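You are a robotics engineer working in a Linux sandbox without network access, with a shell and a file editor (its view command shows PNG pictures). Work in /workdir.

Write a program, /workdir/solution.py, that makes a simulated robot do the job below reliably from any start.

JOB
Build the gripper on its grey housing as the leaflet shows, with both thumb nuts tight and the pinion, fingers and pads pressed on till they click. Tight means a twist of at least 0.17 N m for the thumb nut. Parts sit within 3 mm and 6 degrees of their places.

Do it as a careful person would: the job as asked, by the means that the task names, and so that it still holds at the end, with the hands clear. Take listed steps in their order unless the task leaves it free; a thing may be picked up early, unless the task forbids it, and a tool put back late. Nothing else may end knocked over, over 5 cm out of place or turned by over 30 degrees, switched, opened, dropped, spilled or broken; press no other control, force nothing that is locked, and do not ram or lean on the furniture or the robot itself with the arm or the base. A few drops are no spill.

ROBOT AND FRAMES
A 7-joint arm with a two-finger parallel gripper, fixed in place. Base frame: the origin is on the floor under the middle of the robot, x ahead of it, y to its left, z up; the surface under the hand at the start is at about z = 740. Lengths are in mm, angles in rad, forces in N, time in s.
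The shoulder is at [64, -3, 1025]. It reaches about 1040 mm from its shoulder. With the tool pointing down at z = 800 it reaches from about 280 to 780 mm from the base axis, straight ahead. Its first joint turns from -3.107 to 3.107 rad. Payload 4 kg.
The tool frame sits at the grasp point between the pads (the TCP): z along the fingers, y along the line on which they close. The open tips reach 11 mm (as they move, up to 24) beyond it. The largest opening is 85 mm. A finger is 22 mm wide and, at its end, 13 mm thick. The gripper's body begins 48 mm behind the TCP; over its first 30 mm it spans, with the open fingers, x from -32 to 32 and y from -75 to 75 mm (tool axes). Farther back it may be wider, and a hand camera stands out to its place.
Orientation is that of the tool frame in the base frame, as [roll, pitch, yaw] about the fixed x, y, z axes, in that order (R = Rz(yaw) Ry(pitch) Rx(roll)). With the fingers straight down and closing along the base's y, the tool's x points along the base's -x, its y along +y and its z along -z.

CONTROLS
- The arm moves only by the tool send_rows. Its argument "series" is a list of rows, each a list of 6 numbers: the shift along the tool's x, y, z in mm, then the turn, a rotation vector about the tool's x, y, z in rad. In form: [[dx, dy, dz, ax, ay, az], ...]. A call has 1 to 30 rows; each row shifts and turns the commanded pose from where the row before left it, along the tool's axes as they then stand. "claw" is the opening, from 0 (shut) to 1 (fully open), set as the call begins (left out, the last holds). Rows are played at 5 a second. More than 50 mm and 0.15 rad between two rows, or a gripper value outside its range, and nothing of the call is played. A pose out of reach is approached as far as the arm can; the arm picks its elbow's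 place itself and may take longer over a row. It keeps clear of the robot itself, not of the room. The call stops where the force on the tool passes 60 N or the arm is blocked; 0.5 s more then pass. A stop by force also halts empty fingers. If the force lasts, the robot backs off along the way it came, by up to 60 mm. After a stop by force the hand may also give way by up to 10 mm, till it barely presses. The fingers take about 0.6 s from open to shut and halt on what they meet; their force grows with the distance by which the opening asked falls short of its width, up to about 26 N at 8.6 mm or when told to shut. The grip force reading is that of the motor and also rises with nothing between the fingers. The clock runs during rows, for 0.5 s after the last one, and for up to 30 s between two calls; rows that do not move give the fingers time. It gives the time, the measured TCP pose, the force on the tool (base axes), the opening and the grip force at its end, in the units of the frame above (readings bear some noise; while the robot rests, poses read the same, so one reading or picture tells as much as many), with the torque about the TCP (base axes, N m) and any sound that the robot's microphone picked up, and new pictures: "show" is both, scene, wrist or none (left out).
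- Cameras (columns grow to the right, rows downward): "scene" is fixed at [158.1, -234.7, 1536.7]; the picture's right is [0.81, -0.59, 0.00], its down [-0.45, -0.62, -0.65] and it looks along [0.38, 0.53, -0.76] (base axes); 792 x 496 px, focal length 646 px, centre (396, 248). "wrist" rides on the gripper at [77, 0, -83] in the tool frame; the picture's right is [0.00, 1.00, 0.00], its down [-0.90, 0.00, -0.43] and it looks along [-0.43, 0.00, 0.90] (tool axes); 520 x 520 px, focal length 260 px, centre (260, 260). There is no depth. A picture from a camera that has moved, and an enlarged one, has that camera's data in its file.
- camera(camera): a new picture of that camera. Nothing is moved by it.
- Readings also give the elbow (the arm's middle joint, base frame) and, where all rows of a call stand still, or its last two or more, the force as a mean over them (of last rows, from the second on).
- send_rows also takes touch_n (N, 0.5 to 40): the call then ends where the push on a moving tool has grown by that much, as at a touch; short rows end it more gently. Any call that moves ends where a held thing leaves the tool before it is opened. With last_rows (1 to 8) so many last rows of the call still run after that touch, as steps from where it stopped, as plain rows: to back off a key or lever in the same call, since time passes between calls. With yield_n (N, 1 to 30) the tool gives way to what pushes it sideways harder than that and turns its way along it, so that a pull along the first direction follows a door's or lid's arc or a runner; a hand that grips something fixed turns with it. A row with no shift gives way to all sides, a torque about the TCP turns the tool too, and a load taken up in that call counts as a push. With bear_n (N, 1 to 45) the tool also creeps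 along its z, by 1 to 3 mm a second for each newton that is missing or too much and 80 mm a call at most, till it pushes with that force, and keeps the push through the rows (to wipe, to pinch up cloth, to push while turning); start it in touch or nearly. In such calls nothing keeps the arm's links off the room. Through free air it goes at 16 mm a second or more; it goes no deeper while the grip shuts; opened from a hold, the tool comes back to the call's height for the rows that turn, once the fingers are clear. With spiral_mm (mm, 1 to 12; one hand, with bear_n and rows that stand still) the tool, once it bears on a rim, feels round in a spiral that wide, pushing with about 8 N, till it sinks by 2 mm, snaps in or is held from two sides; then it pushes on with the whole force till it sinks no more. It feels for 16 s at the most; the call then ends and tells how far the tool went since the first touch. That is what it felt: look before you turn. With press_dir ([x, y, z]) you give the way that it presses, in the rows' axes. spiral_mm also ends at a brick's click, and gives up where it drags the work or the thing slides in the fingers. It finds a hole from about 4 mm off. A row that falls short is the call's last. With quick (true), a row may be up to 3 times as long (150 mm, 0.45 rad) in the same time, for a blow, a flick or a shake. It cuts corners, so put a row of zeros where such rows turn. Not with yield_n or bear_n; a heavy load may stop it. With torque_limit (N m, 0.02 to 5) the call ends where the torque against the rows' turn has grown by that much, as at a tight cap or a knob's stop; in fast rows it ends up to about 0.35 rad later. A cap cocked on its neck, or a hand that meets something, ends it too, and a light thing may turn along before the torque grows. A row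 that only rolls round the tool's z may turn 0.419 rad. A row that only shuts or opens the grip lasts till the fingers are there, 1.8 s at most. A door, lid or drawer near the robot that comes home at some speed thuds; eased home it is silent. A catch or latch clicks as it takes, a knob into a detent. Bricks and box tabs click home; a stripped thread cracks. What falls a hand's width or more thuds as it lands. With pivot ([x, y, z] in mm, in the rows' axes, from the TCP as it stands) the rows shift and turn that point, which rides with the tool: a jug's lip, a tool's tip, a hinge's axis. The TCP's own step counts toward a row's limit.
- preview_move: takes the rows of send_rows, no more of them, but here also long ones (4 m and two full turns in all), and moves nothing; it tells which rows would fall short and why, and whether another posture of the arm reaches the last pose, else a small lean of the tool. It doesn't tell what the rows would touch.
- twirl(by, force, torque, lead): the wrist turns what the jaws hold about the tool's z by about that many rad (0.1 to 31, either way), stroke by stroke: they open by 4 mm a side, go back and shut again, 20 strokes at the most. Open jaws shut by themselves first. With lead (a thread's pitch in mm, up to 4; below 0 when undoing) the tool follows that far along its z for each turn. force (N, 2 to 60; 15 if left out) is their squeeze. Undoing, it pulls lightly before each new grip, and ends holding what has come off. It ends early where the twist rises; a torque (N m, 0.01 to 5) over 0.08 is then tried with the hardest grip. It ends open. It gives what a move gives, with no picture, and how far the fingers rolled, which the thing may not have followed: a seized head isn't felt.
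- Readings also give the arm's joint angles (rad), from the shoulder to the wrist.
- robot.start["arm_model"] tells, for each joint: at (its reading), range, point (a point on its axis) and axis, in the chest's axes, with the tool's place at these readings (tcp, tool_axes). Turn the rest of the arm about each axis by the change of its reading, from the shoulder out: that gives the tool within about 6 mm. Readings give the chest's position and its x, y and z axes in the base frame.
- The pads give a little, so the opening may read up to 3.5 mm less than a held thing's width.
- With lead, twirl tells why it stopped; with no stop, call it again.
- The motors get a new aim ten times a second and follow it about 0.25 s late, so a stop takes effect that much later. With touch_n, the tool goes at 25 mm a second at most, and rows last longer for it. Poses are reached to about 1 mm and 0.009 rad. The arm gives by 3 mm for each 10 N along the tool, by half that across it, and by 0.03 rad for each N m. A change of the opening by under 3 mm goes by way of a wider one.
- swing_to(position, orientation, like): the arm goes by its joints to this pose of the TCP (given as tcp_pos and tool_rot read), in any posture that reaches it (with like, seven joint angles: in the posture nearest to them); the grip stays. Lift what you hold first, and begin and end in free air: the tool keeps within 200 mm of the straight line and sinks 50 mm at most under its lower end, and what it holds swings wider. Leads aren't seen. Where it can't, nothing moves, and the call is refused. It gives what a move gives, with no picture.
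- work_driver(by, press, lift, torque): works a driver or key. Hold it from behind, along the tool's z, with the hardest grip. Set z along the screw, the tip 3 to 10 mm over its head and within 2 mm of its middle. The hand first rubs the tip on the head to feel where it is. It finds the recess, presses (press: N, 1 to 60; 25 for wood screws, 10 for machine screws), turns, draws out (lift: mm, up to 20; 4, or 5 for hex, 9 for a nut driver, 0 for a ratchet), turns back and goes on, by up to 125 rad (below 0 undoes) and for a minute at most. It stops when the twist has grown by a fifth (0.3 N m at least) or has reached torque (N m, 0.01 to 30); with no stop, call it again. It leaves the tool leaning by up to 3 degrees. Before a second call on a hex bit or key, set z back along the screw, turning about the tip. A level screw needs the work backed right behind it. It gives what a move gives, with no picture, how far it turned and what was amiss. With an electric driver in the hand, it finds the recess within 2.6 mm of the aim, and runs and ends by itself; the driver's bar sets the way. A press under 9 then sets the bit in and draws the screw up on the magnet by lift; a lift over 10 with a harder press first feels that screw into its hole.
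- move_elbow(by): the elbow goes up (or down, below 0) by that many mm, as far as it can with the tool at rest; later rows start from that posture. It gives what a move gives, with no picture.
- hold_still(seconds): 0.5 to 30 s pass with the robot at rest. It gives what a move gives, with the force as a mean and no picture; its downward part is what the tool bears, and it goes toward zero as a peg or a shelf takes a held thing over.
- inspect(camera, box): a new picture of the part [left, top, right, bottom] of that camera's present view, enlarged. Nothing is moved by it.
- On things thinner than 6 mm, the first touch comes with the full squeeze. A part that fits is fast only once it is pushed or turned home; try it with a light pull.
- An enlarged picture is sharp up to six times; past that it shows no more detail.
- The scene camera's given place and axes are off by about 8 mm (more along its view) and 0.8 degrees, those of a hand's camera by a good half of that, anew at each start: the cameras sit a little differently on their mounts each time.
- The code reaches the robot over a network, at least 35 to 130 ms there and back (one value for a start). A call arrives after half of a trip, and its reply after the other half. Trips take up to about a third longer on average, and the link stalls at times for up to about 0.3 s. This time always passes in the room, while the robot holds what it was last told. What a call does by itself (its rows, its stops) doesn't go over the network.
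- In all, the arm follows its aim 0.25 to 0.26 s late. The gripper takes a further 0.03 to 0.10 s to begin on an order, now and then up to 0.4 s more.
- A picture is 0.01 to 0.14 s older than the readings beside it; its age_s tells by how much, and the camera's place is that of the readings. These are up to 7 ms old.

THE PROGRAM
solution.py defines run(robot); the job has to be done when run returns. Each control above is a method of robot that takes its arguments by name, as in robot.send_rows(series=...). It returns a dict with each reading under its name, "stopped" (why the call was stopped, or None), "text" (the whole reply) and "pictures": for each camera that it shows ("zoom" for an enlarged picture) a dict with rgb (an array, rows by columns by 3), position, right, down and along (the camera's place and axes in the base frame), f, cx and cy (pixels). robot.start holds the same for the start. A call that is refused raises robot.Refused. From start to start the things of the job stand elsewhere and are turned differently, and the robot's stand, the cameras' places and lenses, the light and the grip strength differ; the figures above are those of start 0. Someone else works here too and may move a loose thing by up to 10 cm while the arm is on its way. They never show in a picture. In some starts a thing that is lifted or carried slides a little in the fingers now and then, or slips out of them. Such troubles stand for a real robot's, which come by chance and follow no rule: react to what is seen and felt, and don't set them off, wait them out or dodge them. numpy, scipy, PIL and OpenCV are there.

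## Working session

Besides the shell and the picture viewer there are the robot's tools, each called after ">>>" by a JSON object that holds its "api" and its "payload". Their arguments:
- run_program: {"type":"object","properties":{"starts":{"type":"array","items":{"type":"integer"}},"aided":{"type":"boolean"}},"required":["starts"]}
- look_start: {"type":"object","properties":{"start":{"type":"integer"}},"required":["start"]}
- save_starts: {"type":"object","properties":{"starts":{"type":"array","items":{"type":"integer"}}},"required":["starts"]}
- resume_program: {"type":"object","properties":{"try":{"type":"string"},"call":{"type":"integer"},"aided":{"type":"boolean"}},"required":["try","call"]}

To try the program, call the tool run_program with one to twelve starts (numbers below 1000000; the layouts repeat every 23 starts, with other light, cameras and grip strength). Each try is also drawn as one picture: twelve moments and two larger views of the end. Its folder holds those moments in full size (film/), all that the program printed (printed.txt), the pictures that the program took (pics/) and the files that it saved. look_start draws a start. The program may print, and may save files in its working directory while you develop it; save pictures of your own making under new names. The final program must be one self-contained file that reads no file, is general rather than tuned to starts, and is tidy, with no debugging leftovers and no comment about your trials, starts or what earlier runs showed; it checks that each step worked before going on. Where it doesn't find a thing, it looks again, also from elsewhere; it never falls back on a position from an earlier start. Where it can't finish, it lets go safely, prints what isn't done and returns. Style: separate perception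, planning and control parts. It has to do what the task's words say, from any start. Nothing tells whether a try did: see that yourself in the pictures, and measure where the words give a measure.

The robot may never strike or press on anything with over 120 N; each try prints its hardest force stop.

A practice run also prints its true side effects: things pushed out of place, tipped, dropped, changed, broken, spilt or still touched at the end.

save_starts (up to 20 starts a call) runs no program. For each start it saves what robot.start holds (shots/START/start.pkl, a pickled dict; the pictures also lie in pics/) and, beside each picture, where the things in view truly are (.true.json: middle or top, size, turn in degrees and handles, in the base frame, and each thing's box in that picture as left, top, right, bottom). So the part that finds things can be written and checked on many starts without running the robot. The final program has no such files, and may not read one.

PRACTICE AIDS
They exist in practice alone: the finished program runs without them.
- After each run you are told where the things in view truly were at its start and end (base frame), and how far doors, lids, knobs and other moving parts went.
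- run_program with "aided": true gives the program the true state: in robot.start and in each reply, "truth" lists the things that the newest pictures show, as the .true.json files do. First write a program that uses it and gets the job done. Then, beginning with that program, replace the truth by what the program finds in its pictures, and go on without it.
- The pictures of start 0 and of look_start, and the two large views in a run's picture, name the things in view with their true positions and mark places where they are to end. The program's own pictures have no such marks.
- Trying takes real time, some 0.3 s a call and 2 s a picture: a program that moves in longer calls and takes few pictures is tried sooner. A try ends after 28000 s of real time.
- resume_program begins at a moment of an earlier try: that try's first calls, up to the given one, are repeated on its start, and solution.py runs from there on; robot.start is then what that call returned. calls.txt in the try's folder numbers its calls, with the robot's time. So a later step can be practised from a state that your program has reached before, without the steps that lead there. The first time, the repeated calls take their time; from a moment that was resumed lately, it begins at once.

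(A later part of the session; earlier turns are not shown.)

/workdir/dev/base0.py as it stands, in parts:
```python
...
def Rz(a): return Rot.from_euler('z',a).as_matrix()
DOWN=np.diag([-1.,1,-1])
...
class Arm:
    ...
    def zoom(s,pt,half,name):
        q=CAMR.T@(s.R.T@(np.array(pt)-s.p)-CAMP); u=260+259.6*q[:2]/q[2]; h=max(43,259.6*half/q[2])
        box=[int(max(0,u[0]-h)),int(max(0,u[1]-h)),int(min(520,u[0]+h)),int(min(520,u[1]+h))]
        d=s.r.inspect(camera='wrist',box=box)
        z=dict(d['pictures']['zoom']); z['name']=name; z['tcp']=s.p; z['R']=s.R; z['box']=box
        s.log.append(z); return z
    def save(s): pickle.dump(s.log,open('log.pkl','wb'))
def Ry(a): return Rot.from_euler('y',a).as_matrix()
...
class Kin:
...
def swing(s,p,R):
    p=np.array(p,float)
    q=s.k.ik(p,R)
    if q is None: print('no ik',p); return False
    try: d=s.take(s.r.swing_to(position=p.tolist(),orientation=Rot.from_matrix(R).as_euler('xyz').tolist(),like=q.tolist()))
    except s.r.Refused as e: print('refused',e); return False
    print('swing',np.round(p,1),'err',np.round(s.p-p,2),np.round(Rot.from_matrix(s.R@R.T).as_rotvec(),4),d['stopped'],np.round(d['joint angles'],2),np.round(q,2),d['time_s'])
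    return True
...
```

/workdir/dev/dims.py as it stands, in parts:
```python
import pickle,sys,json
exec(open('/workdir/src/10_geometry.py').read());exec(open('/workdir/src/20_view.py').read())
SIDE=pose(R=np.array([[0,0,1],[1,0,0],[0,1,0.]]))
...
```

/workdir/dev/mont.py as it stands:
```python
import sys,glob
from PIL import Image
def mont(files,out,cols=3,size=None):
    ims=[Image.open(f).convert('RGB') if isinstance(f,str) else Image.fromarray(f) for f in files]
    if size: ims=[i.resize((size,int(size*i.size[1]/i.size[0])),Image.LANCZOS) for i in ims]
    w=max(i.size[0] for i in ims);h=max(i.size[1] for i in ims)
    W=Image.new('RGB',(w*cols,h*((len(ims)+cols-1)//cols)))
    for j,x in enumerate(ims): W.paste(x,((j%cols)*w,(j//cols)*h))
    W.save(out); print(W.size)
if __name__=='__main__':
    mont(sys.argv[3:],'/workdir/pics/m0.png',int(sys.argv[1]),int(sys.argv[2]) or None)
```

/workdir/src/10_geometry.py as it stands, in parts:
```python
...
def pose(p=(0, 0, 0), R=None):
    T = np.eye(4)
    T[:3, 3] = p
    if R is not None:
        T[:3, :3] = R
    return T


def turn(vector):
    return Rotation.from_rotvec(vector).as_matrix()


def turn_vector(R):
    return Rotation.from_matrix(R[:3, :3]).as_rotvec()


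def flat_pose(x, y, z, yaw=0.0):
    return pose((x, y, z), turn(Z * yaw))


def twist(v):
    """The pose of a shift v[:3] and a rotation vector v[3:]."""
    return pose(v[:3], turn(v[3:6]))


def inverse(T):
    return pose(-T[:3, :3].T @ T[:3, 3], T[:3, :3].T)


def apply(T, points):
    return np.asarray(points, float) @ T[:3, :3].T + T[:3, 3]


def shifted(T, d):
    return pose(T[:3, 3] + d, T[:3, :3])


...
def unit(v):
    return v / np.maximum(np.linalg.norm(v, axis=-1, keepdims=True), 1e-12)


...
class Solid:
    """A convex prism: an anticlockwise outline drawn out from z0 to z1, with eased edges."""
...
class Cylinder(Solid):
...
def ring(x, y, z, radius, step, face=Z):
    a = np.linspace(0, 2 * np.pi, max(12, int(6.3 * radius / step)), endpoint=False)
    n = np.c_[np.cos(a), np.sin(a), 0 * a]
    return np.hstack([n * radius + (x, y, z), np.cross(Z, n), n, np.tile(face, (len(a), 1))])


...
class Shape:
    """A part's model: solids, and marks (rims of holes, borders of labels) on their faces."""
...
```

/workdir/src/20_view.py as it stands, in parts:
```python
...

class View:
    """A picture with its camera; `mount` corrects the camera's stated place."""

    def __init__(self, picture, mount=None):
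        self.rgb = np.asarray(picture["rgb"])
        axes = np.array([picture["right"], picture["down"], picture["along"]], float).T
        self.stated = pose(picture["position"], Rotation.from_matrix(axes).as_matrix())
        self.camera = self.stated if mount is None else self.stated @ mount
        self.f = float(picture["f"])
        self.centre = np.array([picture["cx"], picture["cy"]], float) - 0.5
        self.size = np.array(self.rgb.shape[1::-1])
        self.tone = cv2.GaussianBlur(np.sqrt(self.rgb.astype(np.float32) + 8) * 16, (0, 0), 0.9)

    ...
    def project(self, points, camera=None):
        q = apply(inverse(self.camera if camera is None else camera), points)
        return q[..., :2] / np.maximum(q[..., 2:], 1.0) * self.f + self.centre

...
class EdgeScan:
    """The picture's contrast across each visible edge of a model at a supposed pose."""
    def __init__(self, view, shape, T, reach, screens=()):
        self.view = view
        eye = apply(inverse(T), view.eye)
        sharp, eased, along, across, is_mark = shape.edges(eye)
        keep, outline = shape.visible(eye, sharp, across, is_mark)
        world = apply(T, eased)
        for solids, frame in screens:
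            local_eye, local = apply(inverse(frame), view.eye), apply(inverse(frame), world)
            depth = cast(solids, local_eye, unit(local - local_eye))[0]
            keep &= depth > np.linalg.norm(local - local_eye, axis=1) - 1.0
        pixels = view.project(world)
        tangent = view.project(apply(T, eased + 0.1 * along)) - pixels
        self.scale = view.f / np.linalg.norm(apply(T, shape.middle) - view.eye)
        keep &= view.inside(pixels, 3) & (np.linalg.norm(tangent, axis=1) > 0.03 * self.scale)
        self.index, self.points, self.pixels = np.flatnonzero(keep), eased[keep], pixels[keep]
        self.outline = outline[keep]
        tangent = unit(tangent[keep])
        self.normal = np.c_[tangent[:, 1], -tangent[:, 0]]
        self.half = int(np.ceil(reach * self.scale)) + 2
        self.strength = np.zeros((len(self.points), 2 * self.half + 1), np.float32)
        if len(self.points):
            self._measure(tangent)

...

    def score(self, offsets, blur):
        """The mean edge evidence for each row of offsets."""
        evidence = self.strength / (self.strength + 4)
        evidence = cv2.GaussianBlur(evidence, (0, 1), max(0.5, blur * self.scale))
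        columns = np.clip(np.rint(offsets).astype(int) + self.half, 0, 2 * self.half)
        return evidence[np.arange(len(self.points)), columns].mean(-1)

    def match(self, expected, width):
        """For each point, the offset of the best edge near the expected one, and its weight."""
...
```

View /workdir/pics/m0.png

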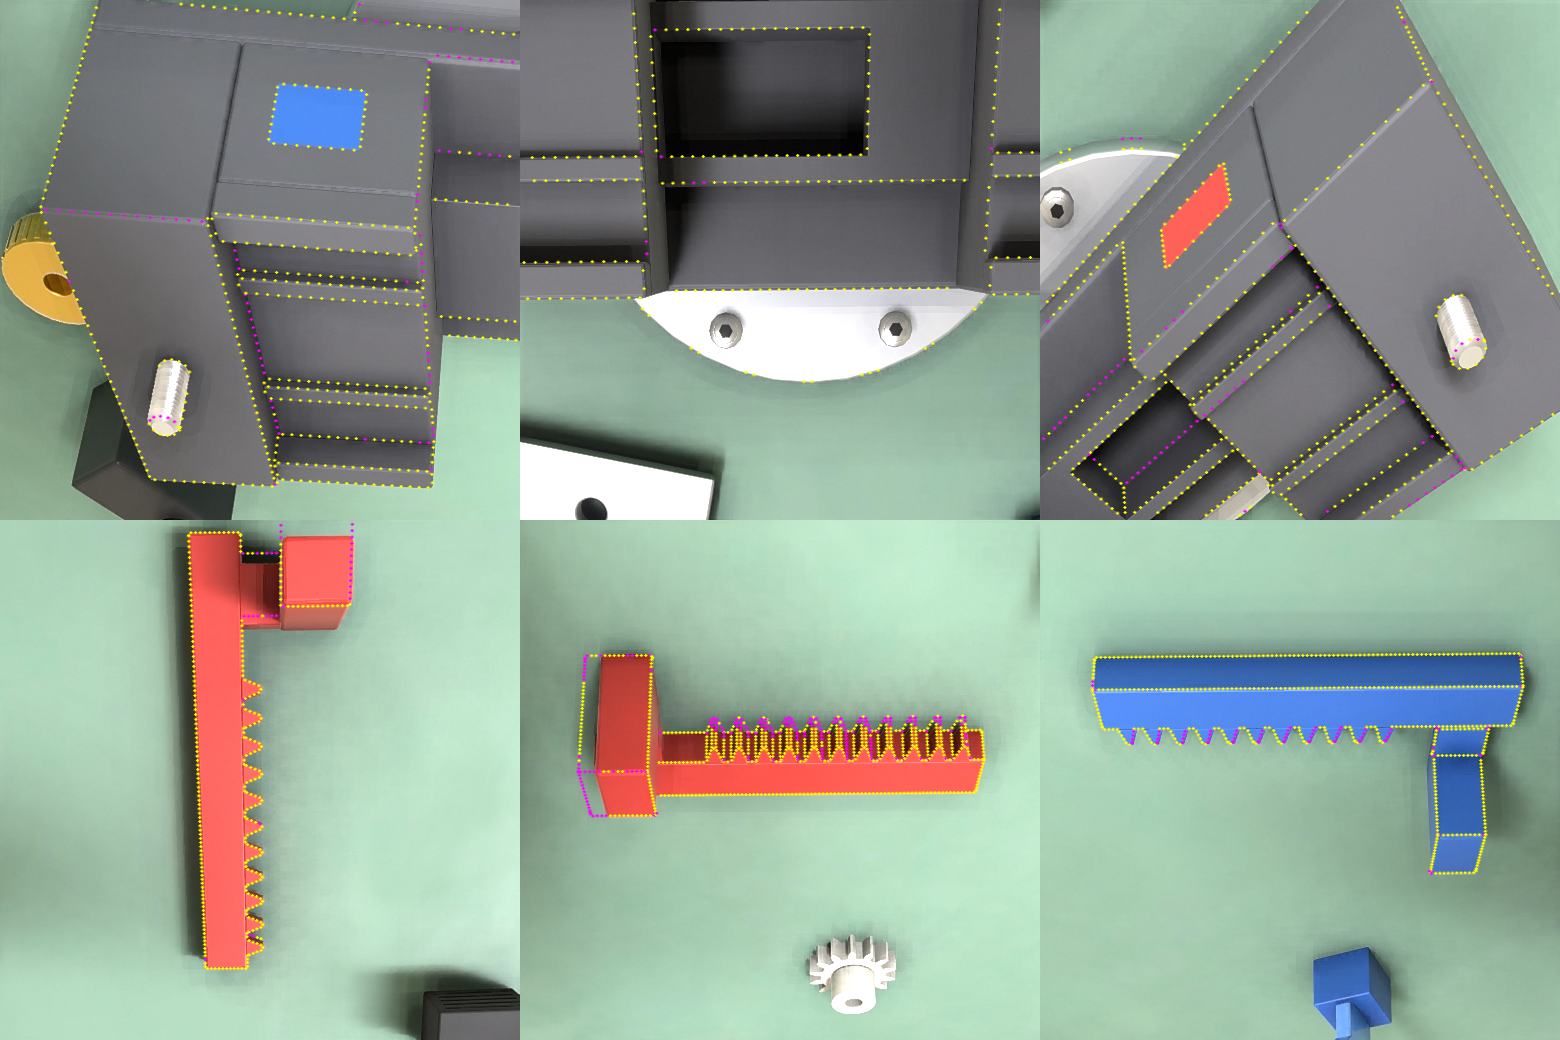

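```bash
cd /workdir; cat dev/base0.py > solution.py; cat >> solution.py <<'E'
def run(robot):
    a=Arm(robot); a.k=Kin(robot.start)
    R=Rz(0.05)@Ry(-0.5)@DOWN
    a.swing([640,200,960],R)
    robot.camera(camera='wrist')
    e=np.array([np.cos(.035),np.sin(.035),0]); l=np.array([-e[1],e[0],0])
    c=np.array([875,290,873.])
    up=np.array([0.57,0.02,0.82])
    for dy,du in ((-160,-80),(-80,-80),(-80,50),(0,50)):
        a.swing(np.array([640,290+dy,960+du*.5]),R)
        a.zoom(c-e*20+l*dy+up*du,65,'leaf')
    a.save()
E
```

```text
(no output)
```

>>> {"api": "run_program", "payload": {"starts": [0], "aided": true}}

```text
start 0: the program ran to its end; ended at 9 s after 10 calls; force stops 0; side effects: none; picture: runs/007_start0/film.png
truly, at the start (base frame, mm): servo middle [670.0, 104.0, 764.0], turned 35.0 degrees; slotted cover middle [407.0, 291.0, 744.0], turned -11.0 degrees; toothed rack middle [542.0, 411.0, 757.0], turned 92.0 degrees; toothed rack middle [443.0, 130.0, 757.0], turned -150.0 degrees; pinion middle [655.0, 439.0, 749.0], turned 7.0 degrees; gripper finger middle [417.0, 553.0, 783.0], turned -137.0 degrees; rubber pad middle [479.0, 476.0, 752.0], turned -86.0 degrees; thumb nut middle [655.0, -7.0, 747.0], turned -10.0 degrees; gripper finger middle [518.0, 35.0, 783.0], turned 54.0 degrees; sensor pad middle [575.0, -100.0, 752.0], turned 160.0 degrees; thumb nut middle [610.0, 94.0, 747.0], turned 4.0 degrees
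truly, at the end (base frame, mm): servo middle [670.0, 104.0, 764.0], turned 35.0 degrees; slotted cover middle [407.0, 291.0, 744.0], turned -11.0 degrees; toothed rack middle [542.0, 411.0, 757.0], turned 92.0 degrees; toothed rack middle [443.0, 130.0, 757.0], turned -150.0 degrees; pinion middle [655.0, 439.0, 749.0], turned 7.0 degrees; gripper finger middle [417.0, 553.0, 783.0], turned -137.0 degrees; rubber pad middle [479.0, 476.0, 752.0], turned -86.0 degrees; thumb nut middle [655.0, -7.0, 747.0], turned -10.0 degrees; gripper finger middle [518.0, 35.0, 783.0], turned 54.0 degrees; sensor pad middle [575.0, -100.0, 752.0], turned 160.0 degrees; thumb nut middle [610.0, 94.0, 747.0], turned 4.0 degrees; leaflet middle [875.0, 290.0, 873.0], turned -88.0 degrees
swing [640. 200. 960.] err [ 0.2 -0.1  0.3] [0.0013 0.0021 0.0014] None [ 0.41  0.5  -0.    1.6   0.31  0.59  2.56] [0.42 0.5  0.   1.61 0.32 0.58 2.55] 3.2
swing [640. 130. 920.] err [-0.5 -0.5 -0.7] [0.0031 0.0022 0.0023] None [ 0.24  0.52 -0.04  1.74  0.32  0.41  2.66] [0.27 0.51 0.   1.75 0.27 0.41 2.69] 4.6
swing [640. 210. 920.] err [ 0.   0.1 -0.2] [-0.0006  0.002   0.0003] None [0.44 0.56 0.02 1.65 0.36 0.49 2.48] [0.44 0.57 0.   1.65 0.39 0.49 2.45] 6.1
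swing [640. 210. 985.] err [ 0.6 -0.1  0.3] [ 0.0013  0.0021 -0.0006] None [ 0.4   0.49 -0.05  1.54  0.33  0.67  2.54] [0.44 0.48 0.   1.55 0.3  0.66 2.56] 7.4
swing [640. 290. 985.] err [ 0.5  0.2 -0.5] [0.0002 0.004  0.0008] None [0.58 0.57 0.01 1.4  0.34 0.77 2.42] [0.58 0.57 0.   1.4  0.36 0.76 2.41] 8.7
```

```bash
cd /workdir; R=$(ls -d runs/* | tail -1); python3 -c "
import pickle,sys,numpy as np
sys.path.insert(0,'dev')
from mont import mont
L=pickle.load(open('$R/log.pkl','rb'))
mont([z['rgb'][::-1,::-1].copy() for z in L],'pics/m0.png',2)
"
```

```text
(1040, 1040)
```

View /workdir/pics/m0.png

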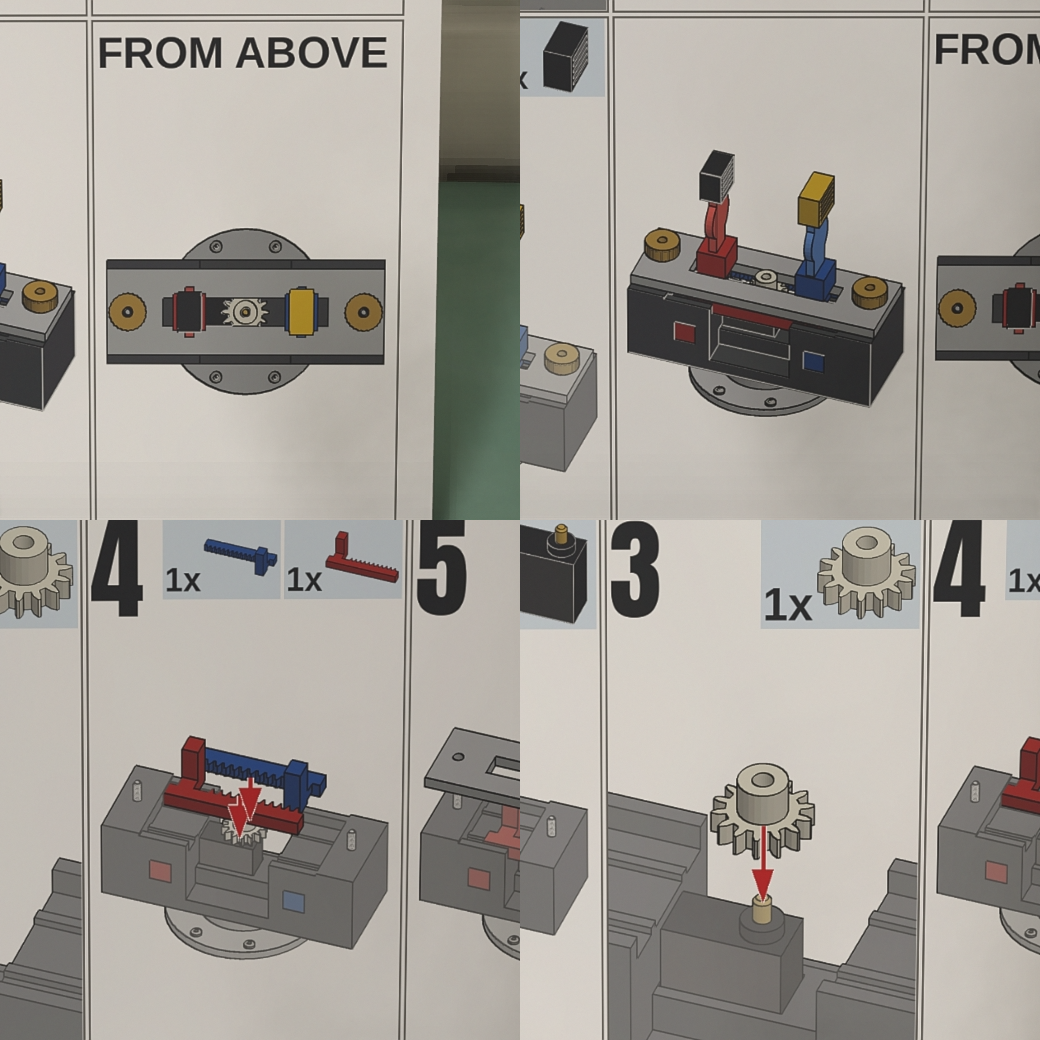

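```bash
cd /workdir
python3 - <<'E'
import pickle,json,numpy as np
for i in range(23):
    d=pickle.load(open(f'/workdir/shots/{i}/start.pkl','rb'))
    t=json.load(open(f'/workdir/shots/{i}/pics/000_scene.true.json'))['things']
    o=np.array(d['arm_model']['point'][0][:2])
    r=sorted([(int(np.hypot(*(x['centre'][:2]-o))),x['name'].split()[-1]) for x in t if x['name'].split()[-1] in 'servo cover rack pinion finger pad nut'])
    print(i,o,len(r),r[:2],r[-3:])
E
```

```text
0 [60.  0.] 11 [(404, 'rack'), (452, 'cover')] [(634, 'pad'), (658, 'finger'), (739, 'pinion')]
1 [60.  0.] 11 [(441, 'rack'), (449, 'nut')] [(683, 'pad'), (738, 'finger'), (761, 'pad')]
2 [60.  0.] 11 [(275, 'finger'), (330, 'pad')] [(619, 'pad'), (653, 'pinion'), (660, 'nut')]
3 [60.  0.] 11 [(411, 'rack'), (412, 'nut')] [(679, 'pinion'), (731, 'rack'), (792, 'finger')]
4 [60.  0.] 11 [(349, 'nut'), (396, 'pad')] [(670, 'rack'), (728, 'pad'), (736, 'servo')]
5 [60.  0.] 11 [(337, 'finger'), (416, 'finger')] [(608, 'nut'), (666, 'cover'), (776, 'pinion')]
6 [60.  0.] 10 [(400, 'pad'), (432, 'rack')] [(715, 'cover'), (717, 'nut'), (841, 'pinion')]
7 [60.  0.] 11 [(384, 'rack'), (385, 'finger')] [(685, 'pad'), (724, 'cover'), (851, 'finger')]
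8 [60.  0.] 11 [(360, 'pad'), (439, 'finger')] [(593, 'pinion'), (606, 'rack'), (697, 'finger')]
9 [60.  0.] 11 [(405, 'rack'), (480, 'pad')] [(713, 'finger'), (739, 'rack'), (775, 'cover')]
10 [60.  0.] 11 [(271, 'finger'), (340, 'nut')] [(672, 'finger'), (683, 'pad'), (699, 'pad')]
11 [60.  0.] 11 [(401, 'finger'), (479, 'rack')] [(703, 'nut'), (756, 'pad'), (762, 'rack')]
12 [60.  0.] 11 [(305, 'nut'), (446, 'servo')] [(701, 'rack'), (711, 'rack'), (828, 'pad')]
13 [60.  0.] 11 [(248, 'nut'), (378, 'rack')] [(616, 'pinion'), (627, 'cover'), (801, 'finger')]
14 [60.  0.] 11 [(319, 'rack'), (323, 'rack')] [(629, 'cover'), (712, 'finger'), (780, 'pinion')]
15 [60.  0.] 11 [(364, 'nut'), (400, 'finger')] [(622, 'cover'), (712, 'rack'), (714, 'pinion')]
16 [60.  0.] 11 [(419, 'pad'), (443, 'cover')] [(665, 'rack'), (703, 'pinion'), (749, 'servo')]
17 [60.  0.] 11 [(380, 'rack'), (440, 'pad')] [(636, 'rack'), (656, 'cover'), (662, 'nut')]
18 [60.  0.] 11 [(407, 'cover'), (498, 'finger')] [(683, 'rack'), (692, 'pad'), (740, 'servo')]
19 [60.  0.] 11 [(383, 'pad'), (467, 'rack')] [(707, 'pinion'), (744, 'rack'), (781, 'finger')]
20 [60.  0.] 11 [(428, 'finger'), (454, 'rack')] [(689, 'finger'), (768, 'servo'), (824, 'rack')]
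21 [60.  0.] 11 [(421, 'nut'), (431, 'servo')] [(694, 'pad'), (713, 'pinion'), (754, 'finger')]
22 [60.  0.] 11 [(411, 'servo'), (488, 'finger')] [(725, 'pad'), (727, 'finger'), (843, 'cover')]
```

```bash
cd /workdir; python3 - <<'E'
s=open('src/20_view.py').read()
a=s.index('class View'); b=s.index('        self.f = float')
s=s[:a]+'''def stated_camera(picture):
    axes = np.array([picture["right"], picture["down"], picture["along"]], float).T
    return pose(picture["position"], Rotation.from_matrix(axes).as_matrix())


class View:
    """A picture, its camera's pose, and the (solids, pose) pairs that may hide things in it."""

    def __init__(self, picture, camera, screens=()):
        self.rgb = np.asarray(picture["rgb"])
        self.camera, self.screens = camera, list(screens)
'''+s[b:]
s=s.replace("for solids, frame in screens:","for solids, frame in view.screens + list(screens):")
s+='''

class Fit:
    """A fitted pose, and the shares of the model's edges and outline that the pictures show."""

    def __init__(self, T, scans):
        self.T = T
        hits, outline = [], []
        for scan in scans:
            offset, weight = scan.match(scan.offsets(T), 0.3)
            close = np.abs(offset - scan.offsets(T)) < max(0.35 * scan.scale, 0.9)
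            hits.append(close & (weight > 0.3))
            outline.append(scan.outline)
        hits, outline = np.concatenate(hits), np.concatenate(outline)
        self.count = len(hits)
        self.share = hits.mean() if self.count else 0.0
        self.outline_share = hits[outline].mean() if outline.any() else 0.0


def robust_step(jacobian, misfit, weight, width, deviation, sigma):
    """One Gauss-Newton step on edge misfits (mm), drawn towards a prior."""
    weight = weight / (1 + (misfit / (0.5 * width)) ** 2)
    prior = (0.6 / np.maximum(sigma, 1e-6)) ** 2
    normal = jacobian.T @ (jacobian * weight[:, None]) + np.diag(prior)
    return np.linalg.solve(normal, jacobian.T @ (weight * misfit) - prior * deviation)


def fit_pose(views, shape, T, search, sigma, axes=None, screens=(), pivot=None):
    """Fit a model's edges near pose T.

    The six freedoms are shifts along and turns about `axes`, at the point `pivot`. Each is
    first searched over +-search on a grid, then refined under a prior of spread sigma.
    """
    frame = pose(apply(T, shape.middle) if pivot is None else pivot, axes)
    arm = np.linalg.norm(apply(T, shape.corners) - frame[:3, 3], axis=1).max()
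    lever = np.array([1, 1, 1, arm, arm, arm])

    def at(v):
        return frame @ twist(v) @ inverse(frame) @ T

    def scan_at(v, reach):
        scans = [EdgeScan(view, shape, at(v), reach, screens) for view in views]
        scans = [s for s in scans if len(s.points)]
        slopes = [np.array([s.offsets(at(v + d)) for d in np.diag(0.01 / lever)]).T * lever / 0.01
                  for s in scans]
        return scans, slopes

    v, span = np.zeros(6), np.array(search, float) * lever
    while span.max() > 0:
        step = max(0.6, span.max() / 8)
        scans, slopes = scan_at(v, np.linalg.norm(span) + step)
        if not scans:
            break
        ticks = [np.arange(-np.rint(s / step), np.rint(s / step) + 1) * step for s in span]
        grid = np.array(list(itertools.product(*ticks))) / lever
        score = sum(len(s.points) * s.score(grid, j, 0.5 * step) for s, j in zip(scans, slopes))
        v = v + grid[score.argmax()]
        span = np.minimum(span, 1.5 * step) * (step > 0.6)
    for width in (0.8, 0.5, 0.35, 0.3):
        scans, slopes = scan_at(v, 3 * width)
        if not scans:
            return None
        origin = v
        for _ in range(2):
            misfit, weight = [], []
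            for s, j in zip(scans, slopes):
                offset, w = s.match(j @ (v - origin), width)
                misfit.append((offset - j @ (v - origin)) / s.scale)
                weight.append(w)
            jacobian = np.vstack([j / s.scale for s, j in zip(scans, slopes)])
            v = v + robust_step(jacobian, np.concatenate(misfit), np.concatenate(weight), width,
                                v, np.array(sigma, float))
    return Fit(at(v), scans)


def calibrate(shots, mount, shape, T):
    """The hand camera's mount and a level, fixed thing's pose, from (view, tool pose) pairs."""
    seen = []
    for view, tool in shots:
        view.camera = tool @ mount
        rough = fit_pose([view], shape, T, (12, 12, 12, 0, 0, 0), (20, 20, 20, 0.02, 0.02, 0.05))
        seen.append(inverse(view.camera) @ rough.T)

    def unpack(v):
        return mount @ twist(v[:6]), shifted(T, v[6:9]) @ flat_pose(0, 0, 0, v[9])

    def disagreement(v):
        m, t = unpack(v)
        gaps = [apply(tool @ m @ s, shape.corners[::9]) - apply(t, shape.corners[::9])
                for (_, tool), s in zip(shots, seen)]
        return np.r_[np.ravel(gaps), 0.2 * v[:3]]

    v = least_squares(disagreement, np.zeros(10), loss="soft_l1", f_scale=0.5).x
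    nudge = np.array([1, 1, 1, 0.01, 0.01, 0.01, 1, 1, 1, 0.01]) * 0.01
    for width in (1.0, 0.6, 0.4, 0.3, 0.3):
        rows, scans = [], []
        m, t = unpack(v)
        for view, tool in shots:
            view.camera = tool @ m
            scan = EdgeScan(view, shape, t, 3 * width)
            offset, weight = scan.match(np.zeros(len(scan.points)), width)
            slope = [scan.offsets(t2, tool @ m2) for m2, t2 in map(unpack, v + np.diag(nudge))]
            rows.append(np.c_[np.array(slope).T / nudge / scan.scale, offset / scan.scale, weight])
            scans.append(scan)
        rows = np.vstack(rows)
        v = v + robust_step(rows[:, :10], rows[:, 10], rows[:, 11], width, v, 2000 * nudge)
    return m, Fit(t, scans), [Fit(t, [scan]).share for scan in scans]
'''
s=s.replace('''    def score(self, offsets, blur):
        """The mean edge evidence for each row of offsets."""
        evidence = self.strength / (self.strength + 4)
        evidence = cv2.GaussianBlur(evidence, (0, 1), max(0.5, blur * self.scale))
        columns = np.clip(np.rint(offsets).astype(int) + self.half, 0, 2 * self.half)
        return evidence[np.arange(len(self.points)), columns].mean(-1)
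''','''    def score(self, moves, slope, blur):
        """The mean edge evidence after each of the moves, which shift the edges by `slope`."""
        every = 1 + len(self.points) // 500
        evidence = (self.strength / (self.strength + 4))[::every]
        evidence = cv2.GaussianBlur(evidence, (0, 1), max(0.5, blur * self.scale))
        offsets = moves.astype(np.float32) @ slope[::every].T.astype(np.float32)
        columns = np.clip(offsets + (self.half + 0.5), 0, 2 * self.half).astype(np.int32)
        return evidence[np.arange(len(evidence)), columns].mean(-1)
''')
open('src/20_view.py','w').write(s)
E
cat > src/15_kit.py <<'E'


# ----------------------------------------------------------------------------
# The kit. The housing's frame lies on the bench under the servo's shaft, with x towards the
# blue mark and both marks on the -y face. Each part's frame lies in its underside.
# ----------------------------------------------------------------------------

CHANNEL_Z, DECK_Z, STUD_X, STUD_TOP = 63.8, 74.3, 80.0, 89.1
POST_X, POST_HEIGHT, TOOTH_ANGLE = 38.0, 34.0, np.pi / 7


def frame_marks(corners, step):
    return [line(corners[i - 1], corners[i], step) for i in range(len(corners))]


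def housing_shape():
    solids = [box(-94.1, 94.1, -35, 35, 16.4, 25.2, 0.8, "grey"),
              box(10.6, 31.2, -10.5, 10.5, 25.2, 39.7, 0, "grey"),
              box(-33, -30.9, -10.5, 10.5, 25.2, 39.7, 0, "grey")]
    marks = []
    for k in (1, -1):
        solids += [box(k * 66.1, k * 94.1, -35, 35, 25.2, DECK_Z, 0.8, "grey"),
                   box(k * 31.2, k * 66.1, -35, 35, 25.2, CHANNEL_Z, 0.8, "grey"),
                   box(-31.2, 31.2, k * 10.5, k * 15.1, 25.2, 39.7, 0, "grey"),
                   Cylinder(k * STUD_X, 0, 2.95, DECK_Z, STUD_TOP, 0.9, colour="grey")]
        for j in (1, -1):
            solids += [box(k * 31.2, k * 66.1, j * 29.05, j * 35, CHANNEL_Z, 72.2, 0.5, "grey"),
                       box(k * 31.2, k * 66.1, j * 12.2, j * 15.9, CHANNEL_Z, 66.1, 0.3, "grey")]
        square = [(k * 50.15 + a * 8.1, -35.1, 45.6 + b * 8.1)
                  for a, b in ((1, 1), (1, -1), (-1, -1), (-1, 1))]
        marks += frame_marks(square, 2.0)
    return Shape(solids, marks, 2.0, hidden=[Cylinder(0, 0, 56, 0, 5.2, colour="grey")])


def servo_shape():
    return Shape([box(-20, 20, -10, 10, 0, 36, 0.9, "black"),
                  Cylinder(10, 0, 7, 36, 41, 0.3, colour="black"),
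                  Cylinder(10, 0, 3, 41, 49, 1.3, colour="yellow")], step=1.0)


def pinion_shape():
    tooth = [(11.3, -1.35), (14, -1.35), (16, -0.45), (16, 0.45), (14, 1.35), (11.3, 1.35)]
    solids = [Cylinder(0, 0, 8.05, 7.1, 18.1, 0.4, colour="white"),
              Cylinder(0, 0, 11.6, 0, 7.1, colour="white")]
    solids += [Solid(tooth, 0, 7.1, 0, flat_pose(0, 0, 0, i * TOOTH_ANGLE), "white")
               for i in range(14)]
    return Shape(solids, [ring(0, 0, 18.1, 3.3, 1.0)], 1.0)


def rack_shape(colour):
    solids = [box(-6, 6, -7.5, 7.5, 0, POST_HEIGHT, 0.8, colour),
              box(-12.1, 88, -28.4, -16.4, 0, 9.8, 0.4, colour),
              box(-6, 6, -16.4, -7.5, 3, 9.8, 0.3, colour)]
    for x in 19.1 + 2 * np.pi * np.arange(11):
        tooth = [(x - 2.15, -16.4), (x + 2.15, -16.4), (x + 0.5, -11.8), (x - 0.5, -11.8)]
        solids.append(Solid(tooth, 2, 9.8, colour=colour))
    return Shape(solids, step=1.2)


def cover_shape():
    solids = [box(-94, 94, k * 9.55, k * 29, 0, 7.9, 0.15, "white") for k in (1, -1)]
    solids += [box(k * 56.2, k * 94, -9.55, 9.55, 0, 7.9, 0.15, "white") for k in (1, -1)]
    return Shape(solids, [ring(k * STUD_X, 0, 7.9, 3.8, 1.5) for k in (1, -1)], 2.0)


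def nut_shape():
    return Shape([Cylinder(0, 0, 12.45, 0, 14, 0.5, colour="yellow")],
                 [ring(0, 0, z, 3.25, 1.0) for z in (0, 14)], 1.0)


def finger_shape(colour, half_width):
    sideways = pose(R=np.array([Y, Z, X]).T)
    return Shape([box(-11, 11, -12.5, 12.5, 0, 18.6, 0.8, colour),
                  box(-3, 3, -half_width, half_width, 18.6, 86, 0.8, colour),
                  Cylinder(0, 45.8, 17, -2.95, 2.95, 0.2, sideways, colour)], step=1.2)


def pad_shape(colour, half_length):
    return Shape([box(-8.15, 8.15, -half_length, half_length, 0, 23.9, 0.8, colour)], step=1.0)


# ----------------------------------------------------------------------------
# The hand, in the tool frame
# ----------------------------------------------------------------------------

FULL_OPENING = 85.0


def tip_reach(opening):
    """How far the fingertips stand beyond the TCP: they swing on links 57.5 mm long."""
    return np.sqrt(57.5 ** 2 - (opening / 2 - 5.6) ** 2) - 33.0


def hand_solids(opening):
    """The two fingers and the palm."""
    h, tip = opening / 2, tip_reach(opening)
    solids = [box(-36, 36, -43, 43, -140, -60)]
    for k in (1, -1):
        along_x = pose(R=np.array([k * Y, Z, k * X]).T)
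        pad = [(h, tip), (h, tip - 38), (h + 16, tip - 38), (h + 13, tip)]
        knuckle = [(h + 0.5, tip - 36), (h + 0.5, tip - 50), (h + 32, tip - 58),
                   (h + 32, tip - 46), (h + 15, tip - 33)]
        links = [(h + 1, tip - 43), (6, -80), (70, -90), (max(h + 32, 50), tip - 52)]
        solids += [Solid(pad, -11, 11, frame=along_x), Solid(knuckle, -14, 14, frame=along_x),
                   Solid(links, -20, 20, frame=along_x)]
    return solids
E
cat > src/40_arm.py <<'E'


# ----------------------------------------------------------------------------
# Control: the arm
# ----------------------------------------------------------------------------

STILL = [0.0] * 6
GIVE = np.array([0.15, 0.15, 0.3])


class Kinematics:
    """The arm's posture with the elbow straight up, from the link lengths of its model."""

    def __init__(self, start):
        model = start["arm_model"]
        points = np.array(model["point"]) + start["chest position"]
        tcp = np.array(model["tcp"]) + start["chest position"]
        self.shoulder = np.r_[points[0, :2], points[1, 2]]
        self.upper, self.fore, self.hand = (np.linalg.norm(a - b) for a, b in (
            (points[3], points[1]), (points[5], points[3]), (tcp, points[5])))
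        self.limits = np.array(model["range"])

    def posture(self, T):
        """Joint angles for a tool pose, or None where it is out of easy reach."""
        w = T[:3, 3] - self.hand * T[:3, 2] - self.shoulder
        bend = (w @ w - self.upper ** 2 - self.fore ** 2) / (2 * self.upper * self.fore)
        if not np.cos(self.limits[3, 1] - 0.06) < bend < np.cos(0.32):
            return None
        q1, q4 = np.arctan2(w[1], w[0]), np.arccos(bend)
        q2 = np.arctan2(np.hypot(w[0], w[1]), w[2]) \
            - np.arctan2(self.fore * np.sin(q4), self.upper + self.fore * bend)
        m = (turn(Z * q1) @ turn(Y * (q2 + q4))).T @ T[:3, :3] * (-1, -1, 1)
        q = np.array([q1, q2, 0, q4, -np.arctan2(m[1, 2], m[0, 2]),
                      np.arccos(np.clip(m[2, 2], -1, 1)), -np.arctan2(m[2, 1], -m[2, 0])])
        easy = abs(q[4]) < 1.5 and 0.15 < q[5] < self.limits[5, 1] - 0.05
        return q if easy and abs(q[6]) < self.limits[6, 1] - 0.08 else None

    def tool(self, q):
        base = turn(Z * q[0])
        upper, fore = base @ turn(Y * q[1]), base @ turn(Y * (q[1] + q[3]))
        R = fore @ turn(-Z * q[4]) @ turn(Y * q[5]) @ turn(Z * (np.pi - q[6]))
        return pose(self.shoulder + self.upper * upper[:, 2] + self.fore * fore[:, 2]
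                    + self.hand * R[:, 2], R)


class Arm:
    """Moves and readings. `T` is the measured tool pose and `aim` the commanded one."""

    def __init__(self, robot):
        self.robot, self.kinematics = robot, Kinematics(robot.start)
        self.read(robot.start)
        self.aim = self.T
        picture = robot.start["pictures"]["wrist"]
        self.mount = inverse(self.T) @ stated_camera(picture)
        self.lens = View(picture, self.T @ self.mount)

    def read(self, reply):
        self.reply = reply
        self.T = pose(reply["tcp_pos"], Rotation.from_euler("xyz", reply["tool_rot"]).as_matrix())
        self.opening, self.joints = reply["opening"], np.array(reply["joint angles"])
        self.force = np.array(reply.get("mean force", reply["force"]))
        return reply

    def send(self, rows, end=None, **options):
        """Play rows; `end` is the commanded pose after them if nothing stops or bends them."""
        reply = self.read(self.robot.send_rows(series=np.round(rows, 5).tolist(), **options))
        if end is None or reply["stopped"]:
            end = self.T @ pose(-GIVE * (self.T[:3, :3].T @ self.force))
        self.aim = end
        return reply

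    def line(self, T, speed=200.0, rest=0, **options):
        """Go straight to a tool pose, at a speed in mm/s, and stay there for `rest` rows."""
        shift = T[:3, 3] - self.aim[:3, 3]
        spin = turn_vector(inverse(self.aim) @ T)
        count = int(np.clip(np.ceil(max(np.linalg.norm(shift) * 5 / speed,
                                        np.linalg.norm(spin) / 0.12)), 1, 30 - rest))
        rows = [np.r_[(self.aim[:3, :3] @ turn(spin * i / count)).T @ shift, spin] / count
                for i in range(count)]
        return self.send(rows + [STILL] * rest, T, **options)

    def swing(self, T):
        like = self.kinematics.posture(T)
        angles = Rotation.from_matrix(T[:3, :3]).as_euler("xyz")
        reply = self.read(self.robot.swing_to(
            position=T[:3, 3].tolist(), orientation=angles.tolist(),
            like=(self.joints if like is None else like).tolist()))
        self.aim = self.T if reply["stopped"] else T
        return reply

    def grip(self, opening):
        return self.send([STILL], self.aim, claw=float(np.clip(opening / FULL_OPENING, 0, 1)))

    def rest(self, seconds=0.5):
        return self.read(self.robot.hold_still(seconds=seconds))

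    def picture(self, points=None):
        """A picture of the hand camera: all of its view, or enlarged round the points."""
        camera = self.T @ self.mount
        if points is None:
            picture = self.robot.camera(camera="wrist")["pictures"]["wrist"]
        else:
            pixels = self.lens.project(points, camera)
            low, high, size = pixels.min(0), pixels.max(0), self.lens.size.min()
            side = int(np.clip((high - low).max(), size / 6, size))
            corner = np.clip(np.rint((low + high - side) / 2), 0, self.lens.size - side)
            window = [int(v) for v in (*corner, *(corner + side))]
            picture = self.robot.inspect(camera="wrist", box=window)["pictures"]["zoom"]
        return View(picture, camera, [(hand_solids(self.opening), self.T)])
E
cat > dev/dbg.py <<'E'

import pickle, os
def draw(v,shape,T,gain=1.3,screens=(),im=None):
    e=EdgeScan(v,shape,T,1,screens)
    if im is None: im=np.clip(v.rgb*gain,0,255).astype(np.uint8).copy()
    o,w=e.match(np.zeros(len(e.points)),.3)
    for p,a,b in zip(e.pixels,o,w): cv2.circle(im,tuple(np.rint(p*16).astype(int).tolist()),14,(255,255,0) if b>0.3 and abs(a)<max(.9,.35*e.scale) else (255,0,255),-1,cv2.LINE_AA,4)
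    return im
_n=[0]
def show(name,im):
    _n[0]+=1; cv2.imwrite(f'd{_n[0]:03d}_{name}.png',im[...,::-1])
def P6(T): return np.round(T[:3,3],2).tolist(),np.round(turn_vector(T),4).tolist()
class Spy:
    def __init__(s,r): s.r=r; s.start=r.start; s.Refused=r.Refused; s.n=0
    def __getattr__(s,k):
        f=getattr(s.r,k)
        def g(**a):
            d=f(**a); s.n+=1
            if 'tcp_pos' in d:
                known=('time_s','tcp_pos','tool_rot','force','ft_torque','opening','finger_force','joint angles','elbow','chest','mean force','joints allow')
                extra=[l for l in d['text'].split('\n') if not l.startswith(known)]
                o={x:y for x,y in a.items() if x not in('series','like','position','orientation')}
                print(f"  #{s.n} {k[:5]} {o or ''} t={d['time_s']} p={d['tcp_pos']} F={d.get('mean force',d['force'])} o={d['opening']}",*extra)
            return d
        return g
E
cat > dev/t1.py <<'E'
DOWN=np.diag([-1.,1,-1])
def look_pose(arm,pt,yaw,lean,dist,ray=Z):
    R=turn(lean)@turn(Z*yaw)@DOWN
    return pose(pt-R@(arm.mount[:3,3]+dist*unit(np.array(ray,float))),R)
def setup(robot,H):
    a=Arm(robot); hs=housing_shape(); shots=[]
    c=apply(H,(0,0,65)); az=np.arctan2(c[1],c[0]-60); rad=np.array([np.cos(az),np.sin(az),0]); tan=np.cross(Z,rad)
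    for yaw,lean,dist,ray in ((.6,-.4*tan,210,Z),(1.9,.35*rad,220,(-.2,0,1)),(3.14,0*Z,200,Z),(4.4,-.35*rad,220,(-.2,0,1)),(5.6,0*Z,220,(-.3,0,1))):
        T=look_pose(a,c,az+yaw,lean,dist,ray); print(a.kinematics.posture(T))
        a.swing(T); shots.append((a.picture(apply(H,hs.corners*1.1)),a.T))
    t=time.time()
    m0=a.mount
    a.mount,f,sh=calibrate(shots,a.mount,hs,H); print('cal',time.time()-t,P6(a.mount),P6(f.T),sh)
    show('cal',np.hstack([draw(v,hs,f.T) for v,_ in shots[:3]]))
    return a,f.T
def truth(robot,name,k=0,off=(0,0)):
    t=[t for t in robot.start['truth'] if t['name']==name][k]
    return flat_pose(*t['centre'][:2],740,np.radians(t['yaw']))@pose((*off,0))
def locate(a,shape,T,yaw,name):
    a.swing(look_pose(a,apply(T,shape.middle),yaw,0*Z,max(215,240-shape.middle[2]+0),(-.15,0,1)))
    v=a.picture(apply(T,shape.middle+(shape.corners-shape.middle)*1.4))
    f=fit_pose([v],shape,T,(4,4,0,0,0,.05),(5,5,.01,1e-4,1e-4,.1))
    print(name,P6(f.T),f.share,f.outline_share); return f.T
def inhand(a,shape,G,name):
    T=a.T@G; v=a.picture(apply(T,shape.middle+(shape.corners-shape.middle)*1.3))
    f=fit_pose([v],shape,T,(2,0,2,0,.05,0),(2,.5,2,.02,.05,.02),a.T[:3,:3])
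    G2=inverse(a.T)@f.T
    print('inhand',name,P6(inverse(G)@G2),f.share,f.outline_share,f.count); show(name,draw(v,shape,f.T)); return G2
def pick(a,shape,T,site,cyaw,width,name):
    g=T@pose(np.array(site)+Z*tip_reach(width),turn(Z*cyaw)@DOWN)
    a.swing(pose((*g[:2,3],890),g[:3,:3])); a.grip(width+14); a.swing(shifted(g,Z*25))
    a.line(g,touch_n=8,rest=2); print('err',P6(inverse(g)@a.T))
    G=inverse(a.T)@T
    inhand(a,shape,G,name+'_pre')
    a.grip(0); G[1,3]=(inverse(g)@T)[1,3]
    a.line(pose((*g[:2,3],900),g[:3,:3]),rest=2)
    return inhand(a,shape,G,name)
def where(a,G,P): print('   part off',P6(inverse(P)@a.T@G))
def hover(a,G,P,h):
    T=P@inverse(G); a.swing(pose((*T[:2,3],max(900,T[2,3]+h+20)),T[:3,:3])); a.swing(shifted(T,Z*h)); where(a,G,P); return T
def release(a,w):
    a.grip(w+10); a.line(shifted(a.aim,Z*70),rest=1)
def check(a,shape,P,name,scr=()):
    v=a.picture(apply(P,shape.middle+(shape.corners-shape.middle)*1.5))
    f=fit_pose([v],shape,P,(2,0,2,0,0,0),(2,1,3,.02,.02,.1),screens=scr)
    print('placed',name,P6(inverse(P)@f.T),f.share); show(name+'_placed',draw(v,shape,f.T,screens=scr))
E
cat > dev/e1.py <<'E'
def run(robot):
    robot=Spy(robot)
    a,H=setup(robot,flat_pose(574,223,740,-1.56))
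    scr=[(housing_shape().solids,H)]
    s=servo_shape(); T=locate(a,s,truth(robot,'servo'),3.14,'servo')
    G=pick(a,s,T,(0,0,18),np.pi,20,'servo')
    P=H@pose((-10,0,25.2)); T=hover(a,G,P,18)
    a.line(shifted(T,-Z*6),touch_n=6,rest=2); where(a,G,P)
    a.send([STILL]*3,bear_n=10,spiral_mm=2); where(a,G,P)
    a.line(a.T,rest=2); where(a,G,P)
    release(a,20); check(a,s,P,'servo',scr)
    s=pinion_shape(); T=locate(a,s,truth(robot,'pinion'),3.14,'pinion')
    pickle.dump((a.mount,H),open('state.pkl','wb'))
E
cat > dev/mk.sh <<'E'
#!/bin/bash
cd /workdir; cat src/1*.py src/20*.py src/40*.py dev/dbg.py dev/t1.py dev/$1 > solution.py; python3 -m py_compile solution.py
E
chmod +x dev/mk.sh; dev/mk.sh e1.py
```

```text
(no output)
```

>>> {"api": "run_program", "payload": {"starts": [0], "aided": true}}

```text
start 0: the program ran to its end; ended at 90 s after 30 calls; force stops 0; side effects: none; picture: runs/008_start0/film.png
truly, at the start (base frame, mm): servo middle [670.0, 104.0, 764.0], turned 35.0 degrees; slotted cover middle [407.0, 291.0, 744.0], turned -11.0 degrees; toothed rack middle [542.0, 411.0, 757.0], turned 92.0 degrees; toothed rack middle [443.0, 130.0, 757.0], turned -150.0 degrees; pinion middle [655.0, 439.0, 749.0], turned 7.0 degrees; gripper finger middle [417.0, 553.0, 783.0], turned -137.0 degrees; rubber pad middle [479.0, 476.0, 752.0], turned -86.0 degrees; thumb nut middle [655.0, -7.0, 747.0], turned -10.0 degrees; gripper finger middle [518.0, 35.0, 783.0], turned 54.0 degrees; sensor pad middle [575.0, -100.0, 752.0], turned 160.0 degrees; thumb nut middle [610.0, 94.0, 747.0], turned 4.0 degrees
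truly, at the end (base frame, mm): servo middle [572.0, 230.0, 790.0], turned -90.0 degrees; slotted cover middle [407.0, 291.0, 744.0], turned -11.0 degrees; toothed rack middle [542.0, 411.0, 757.0], turned 92.0 degrees; toothed rack middle [443.0, 130.0, 757.0], turned -150.0 degrees; pinion middle [655.0, 439.0, 749.0], turned 7.0 degrees; gripper finger middle [417.0, 553.0, 783.0], turned -137.0 degrees; rubber pad middle [479.0, 476.0, 752.0], turned -86.0 degrees; thumb nut middle [655.0, -7.0, 747.0], turned -10.0 degrees; gripper finger middle [518.0, 35.0, 783.0], turned 54.0 degrees; sensor pad middle [575.0, -100.0, 752.0], turned 160.0 degrees; thumb nut middle [610.0, 94.0, 747.0], turned 4.0 degrees; leaflet middle [875.0, 290.0, 873.0], turned -88.0 degrees; scrap tray middle [657.0, 700.0, 754.0], turned -90.0 degrees; cracked gear middle [532.0, 720.0, 750.0], turned -70.0 degrees

  #9 swing  t=32.9 p=[587.1, 217.6, 932.0] F=[1.1, -0.1, 0.0] o=85.4
cal 1.9460504055023193 ([75.75, -1.4, -92.2], [-0.3533, -0.3562, 1.5556]) ([571.79, 220.15, 739.56], [-0.0, -0.0, -1.5778]) [np.float64(0.73568281938326), np.float64(0.6751652502360718), np.float64(0.8325740318906606), np.float64(0.7489361702127659), np.float64(0.728909952606635)]
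  #11 swing  t=43.5 p=[626.2, 102.9, 885.2] F=[0.7, -0.1, 0.0] o=85.4
servo ([670.75, 104.37, 740.0], [-0.0, 0.0, 0.6394]) 0.8681318681318682 0.9523809523809523
  #13 swing  t=46.2 p=[670.6, 104.7, 889.7] F=[-0.6, -0.5, -0.6] o=85.4
  #14 send_ {'claw': 0.4} t=47.4 p=[670.5, 104.7, 889.7] F=[-0.01, 0.22, 0.07] o=33.5
  #15 swing  t=48.7 p=[670.5, 104.3, 806.6] F=[-0.3, 0.0, -1.0] o=33.5
  #16 send_ {'touch_n': 8} t=50.7 p=[670.2, 104.3, 782.2] F=[0.04, -0.15, -0.03] o=33.5
err ([-0.48, -0.27, 0.13], [-0.0004, -0.002, 0.0024])
inhand servo_pre ([-1.03, 0.42, -1.32], [-0.0065, 0.0062, -0.0257]) 0.8803986710963455 0.9846938775510204 301
  #18 send_ {'claw': 0.0} t=51.8 p=[670.3, 104.4, 782.4] F=[0.08, 0.04, 0.2] o=19.9
  #19 send_  t=53.4 p=[669.2, 105.6, 900.5] F=[-0.54, -0.02, 0.38] o=19.9
inhand servo ([-1.07, 0.25, -1.53], [0.0, 0.0057, 0.0011]) 0.8447653429602888 0.9069767441860465 277
  #21 swing  t=61.4 p=[571.7, 229.8, 900.7] F=[-0.3, 0.7, -0.5] o=19.9
  #22 swing  t=62.6 p=[571.2, 229.5, 826.2] F=[-0.6, -0.3, -0.7] o=19.9
   part off ([0.29, -0.39, 17.71], [0.0008, 0.0007, 0.0023])
  #23 send_ {'touch_n': 6} t=64.3 p=[571.7, 230.6, 808.5] F=[0.9, 0.3, 1.0] o=19.9 stopped in row 2: the force on the tool changed by as much as was asked; the commanded pose now lies on the row's line, as far along as the tool got
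   part off ([-0.86, 0.16, 0.01], [0.002, 0.0017, 0.0033])
  #24 send_ {'bear_n': 10, 'spiral_mm': 2} t=81.5 p=[572.1, 230.8, 808.3] F=[0.11, -2.06, 7.41] o=19.9 the tool went since the first touch: [0.3, 0.2, -0.1]
   part off ([-1.07, 0.73, -0.19], [0.006, 0.0017, 0.0143])
  #25 send_  t=82.7 p=[571.6, 230.8, 808.4] F=[-0.53, -1.77, 3.73] o=19.9
   part off ([-1.06, 0.23, -0.09], [0.006, 0.0017, 0.0053])
  #26 send_ {'claw': 0.35294117647058826} t=84.1 p=[571.5, 230.7, 808.3] F=[0.03, -0.29, 0.19] o=29.9
  #27 send_  t=85.3 p=[573.6, 231.7, 875.7] F=[0.6, -0.6, -0.2] o=29.9
placed servo ([-0.36, 0.53, 0.31], [0.0017, -0.0017, -0.0039]) 0.9183673469387755
  #29 swing  t=90.0 p=[614.0, 437.8, 885.6] F=[0.3, -0.2, 0.0] o=29.9
pinion ([655.92, 439.25, 740.0], [0.0, -0.0, 0.1081]) 0.978448275862069 1.0
```

```bash
cd /workdir; R=$(ls -d runs/* | tail -1); ls $R $R/pics | head -40 | tr '\n' ' '; python3 dev/mont.py 2 0 $R/d00[234]*.png $R/pics/012_zoom.png
```

```text
runs/008_start0: calls.txt d001_cal.png d002_servo_pre.png d003_servo.png d004_servo_placed.png film film.png pics printed.txt solution.py state.pkl  runs/008_start0/pics: 000_scene.json 000_scene.png 000_wrist.json 000_wrist.png 003_zoom.json 003_zoom.png 006_zoom.json 006_zoom.png 008_zoom.json 008_zoom.png 011_zoom.json 011_zoom.png 014_zoom.json 014_zoom.png 017_zoom.json 017_zoom.png 023_zoom.json 023_zoom.png 026_zoom.json 026_zoom.png 036_zoom.json 036_zoom.png 039_zoom.json 039_zoom.png Traceback (most recent call last):
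  File "/workdir/dev/mont.py", line 11, in <module>
    mont(sys.argv[3:],'/workdir/pics/m0.png',int(sys.argv[1]),int(sys.argv[2]) or None)
    ~~~~^^^^^^^^^^^^^^^^^^^^^^^^^^^^^^^^^^^^^^^^^^^^^^^^^^^^^^^^^^^^^^^^^^^^^^^^^^^^^^^
  File "/workdir/dev/mont.py", line 4, in mont
    ims=[Image.open(f).convert('RGB') if isinstance(f,str) else Image.fromarray(f) for f in files]
         ~~~~~~~~~~^^^
    fp = builtins.open(filename, "rb")
FileNotFoundError: [Errno 2] No such file or directory: 'runs/008_start0/pics/012_zoom.png'
```

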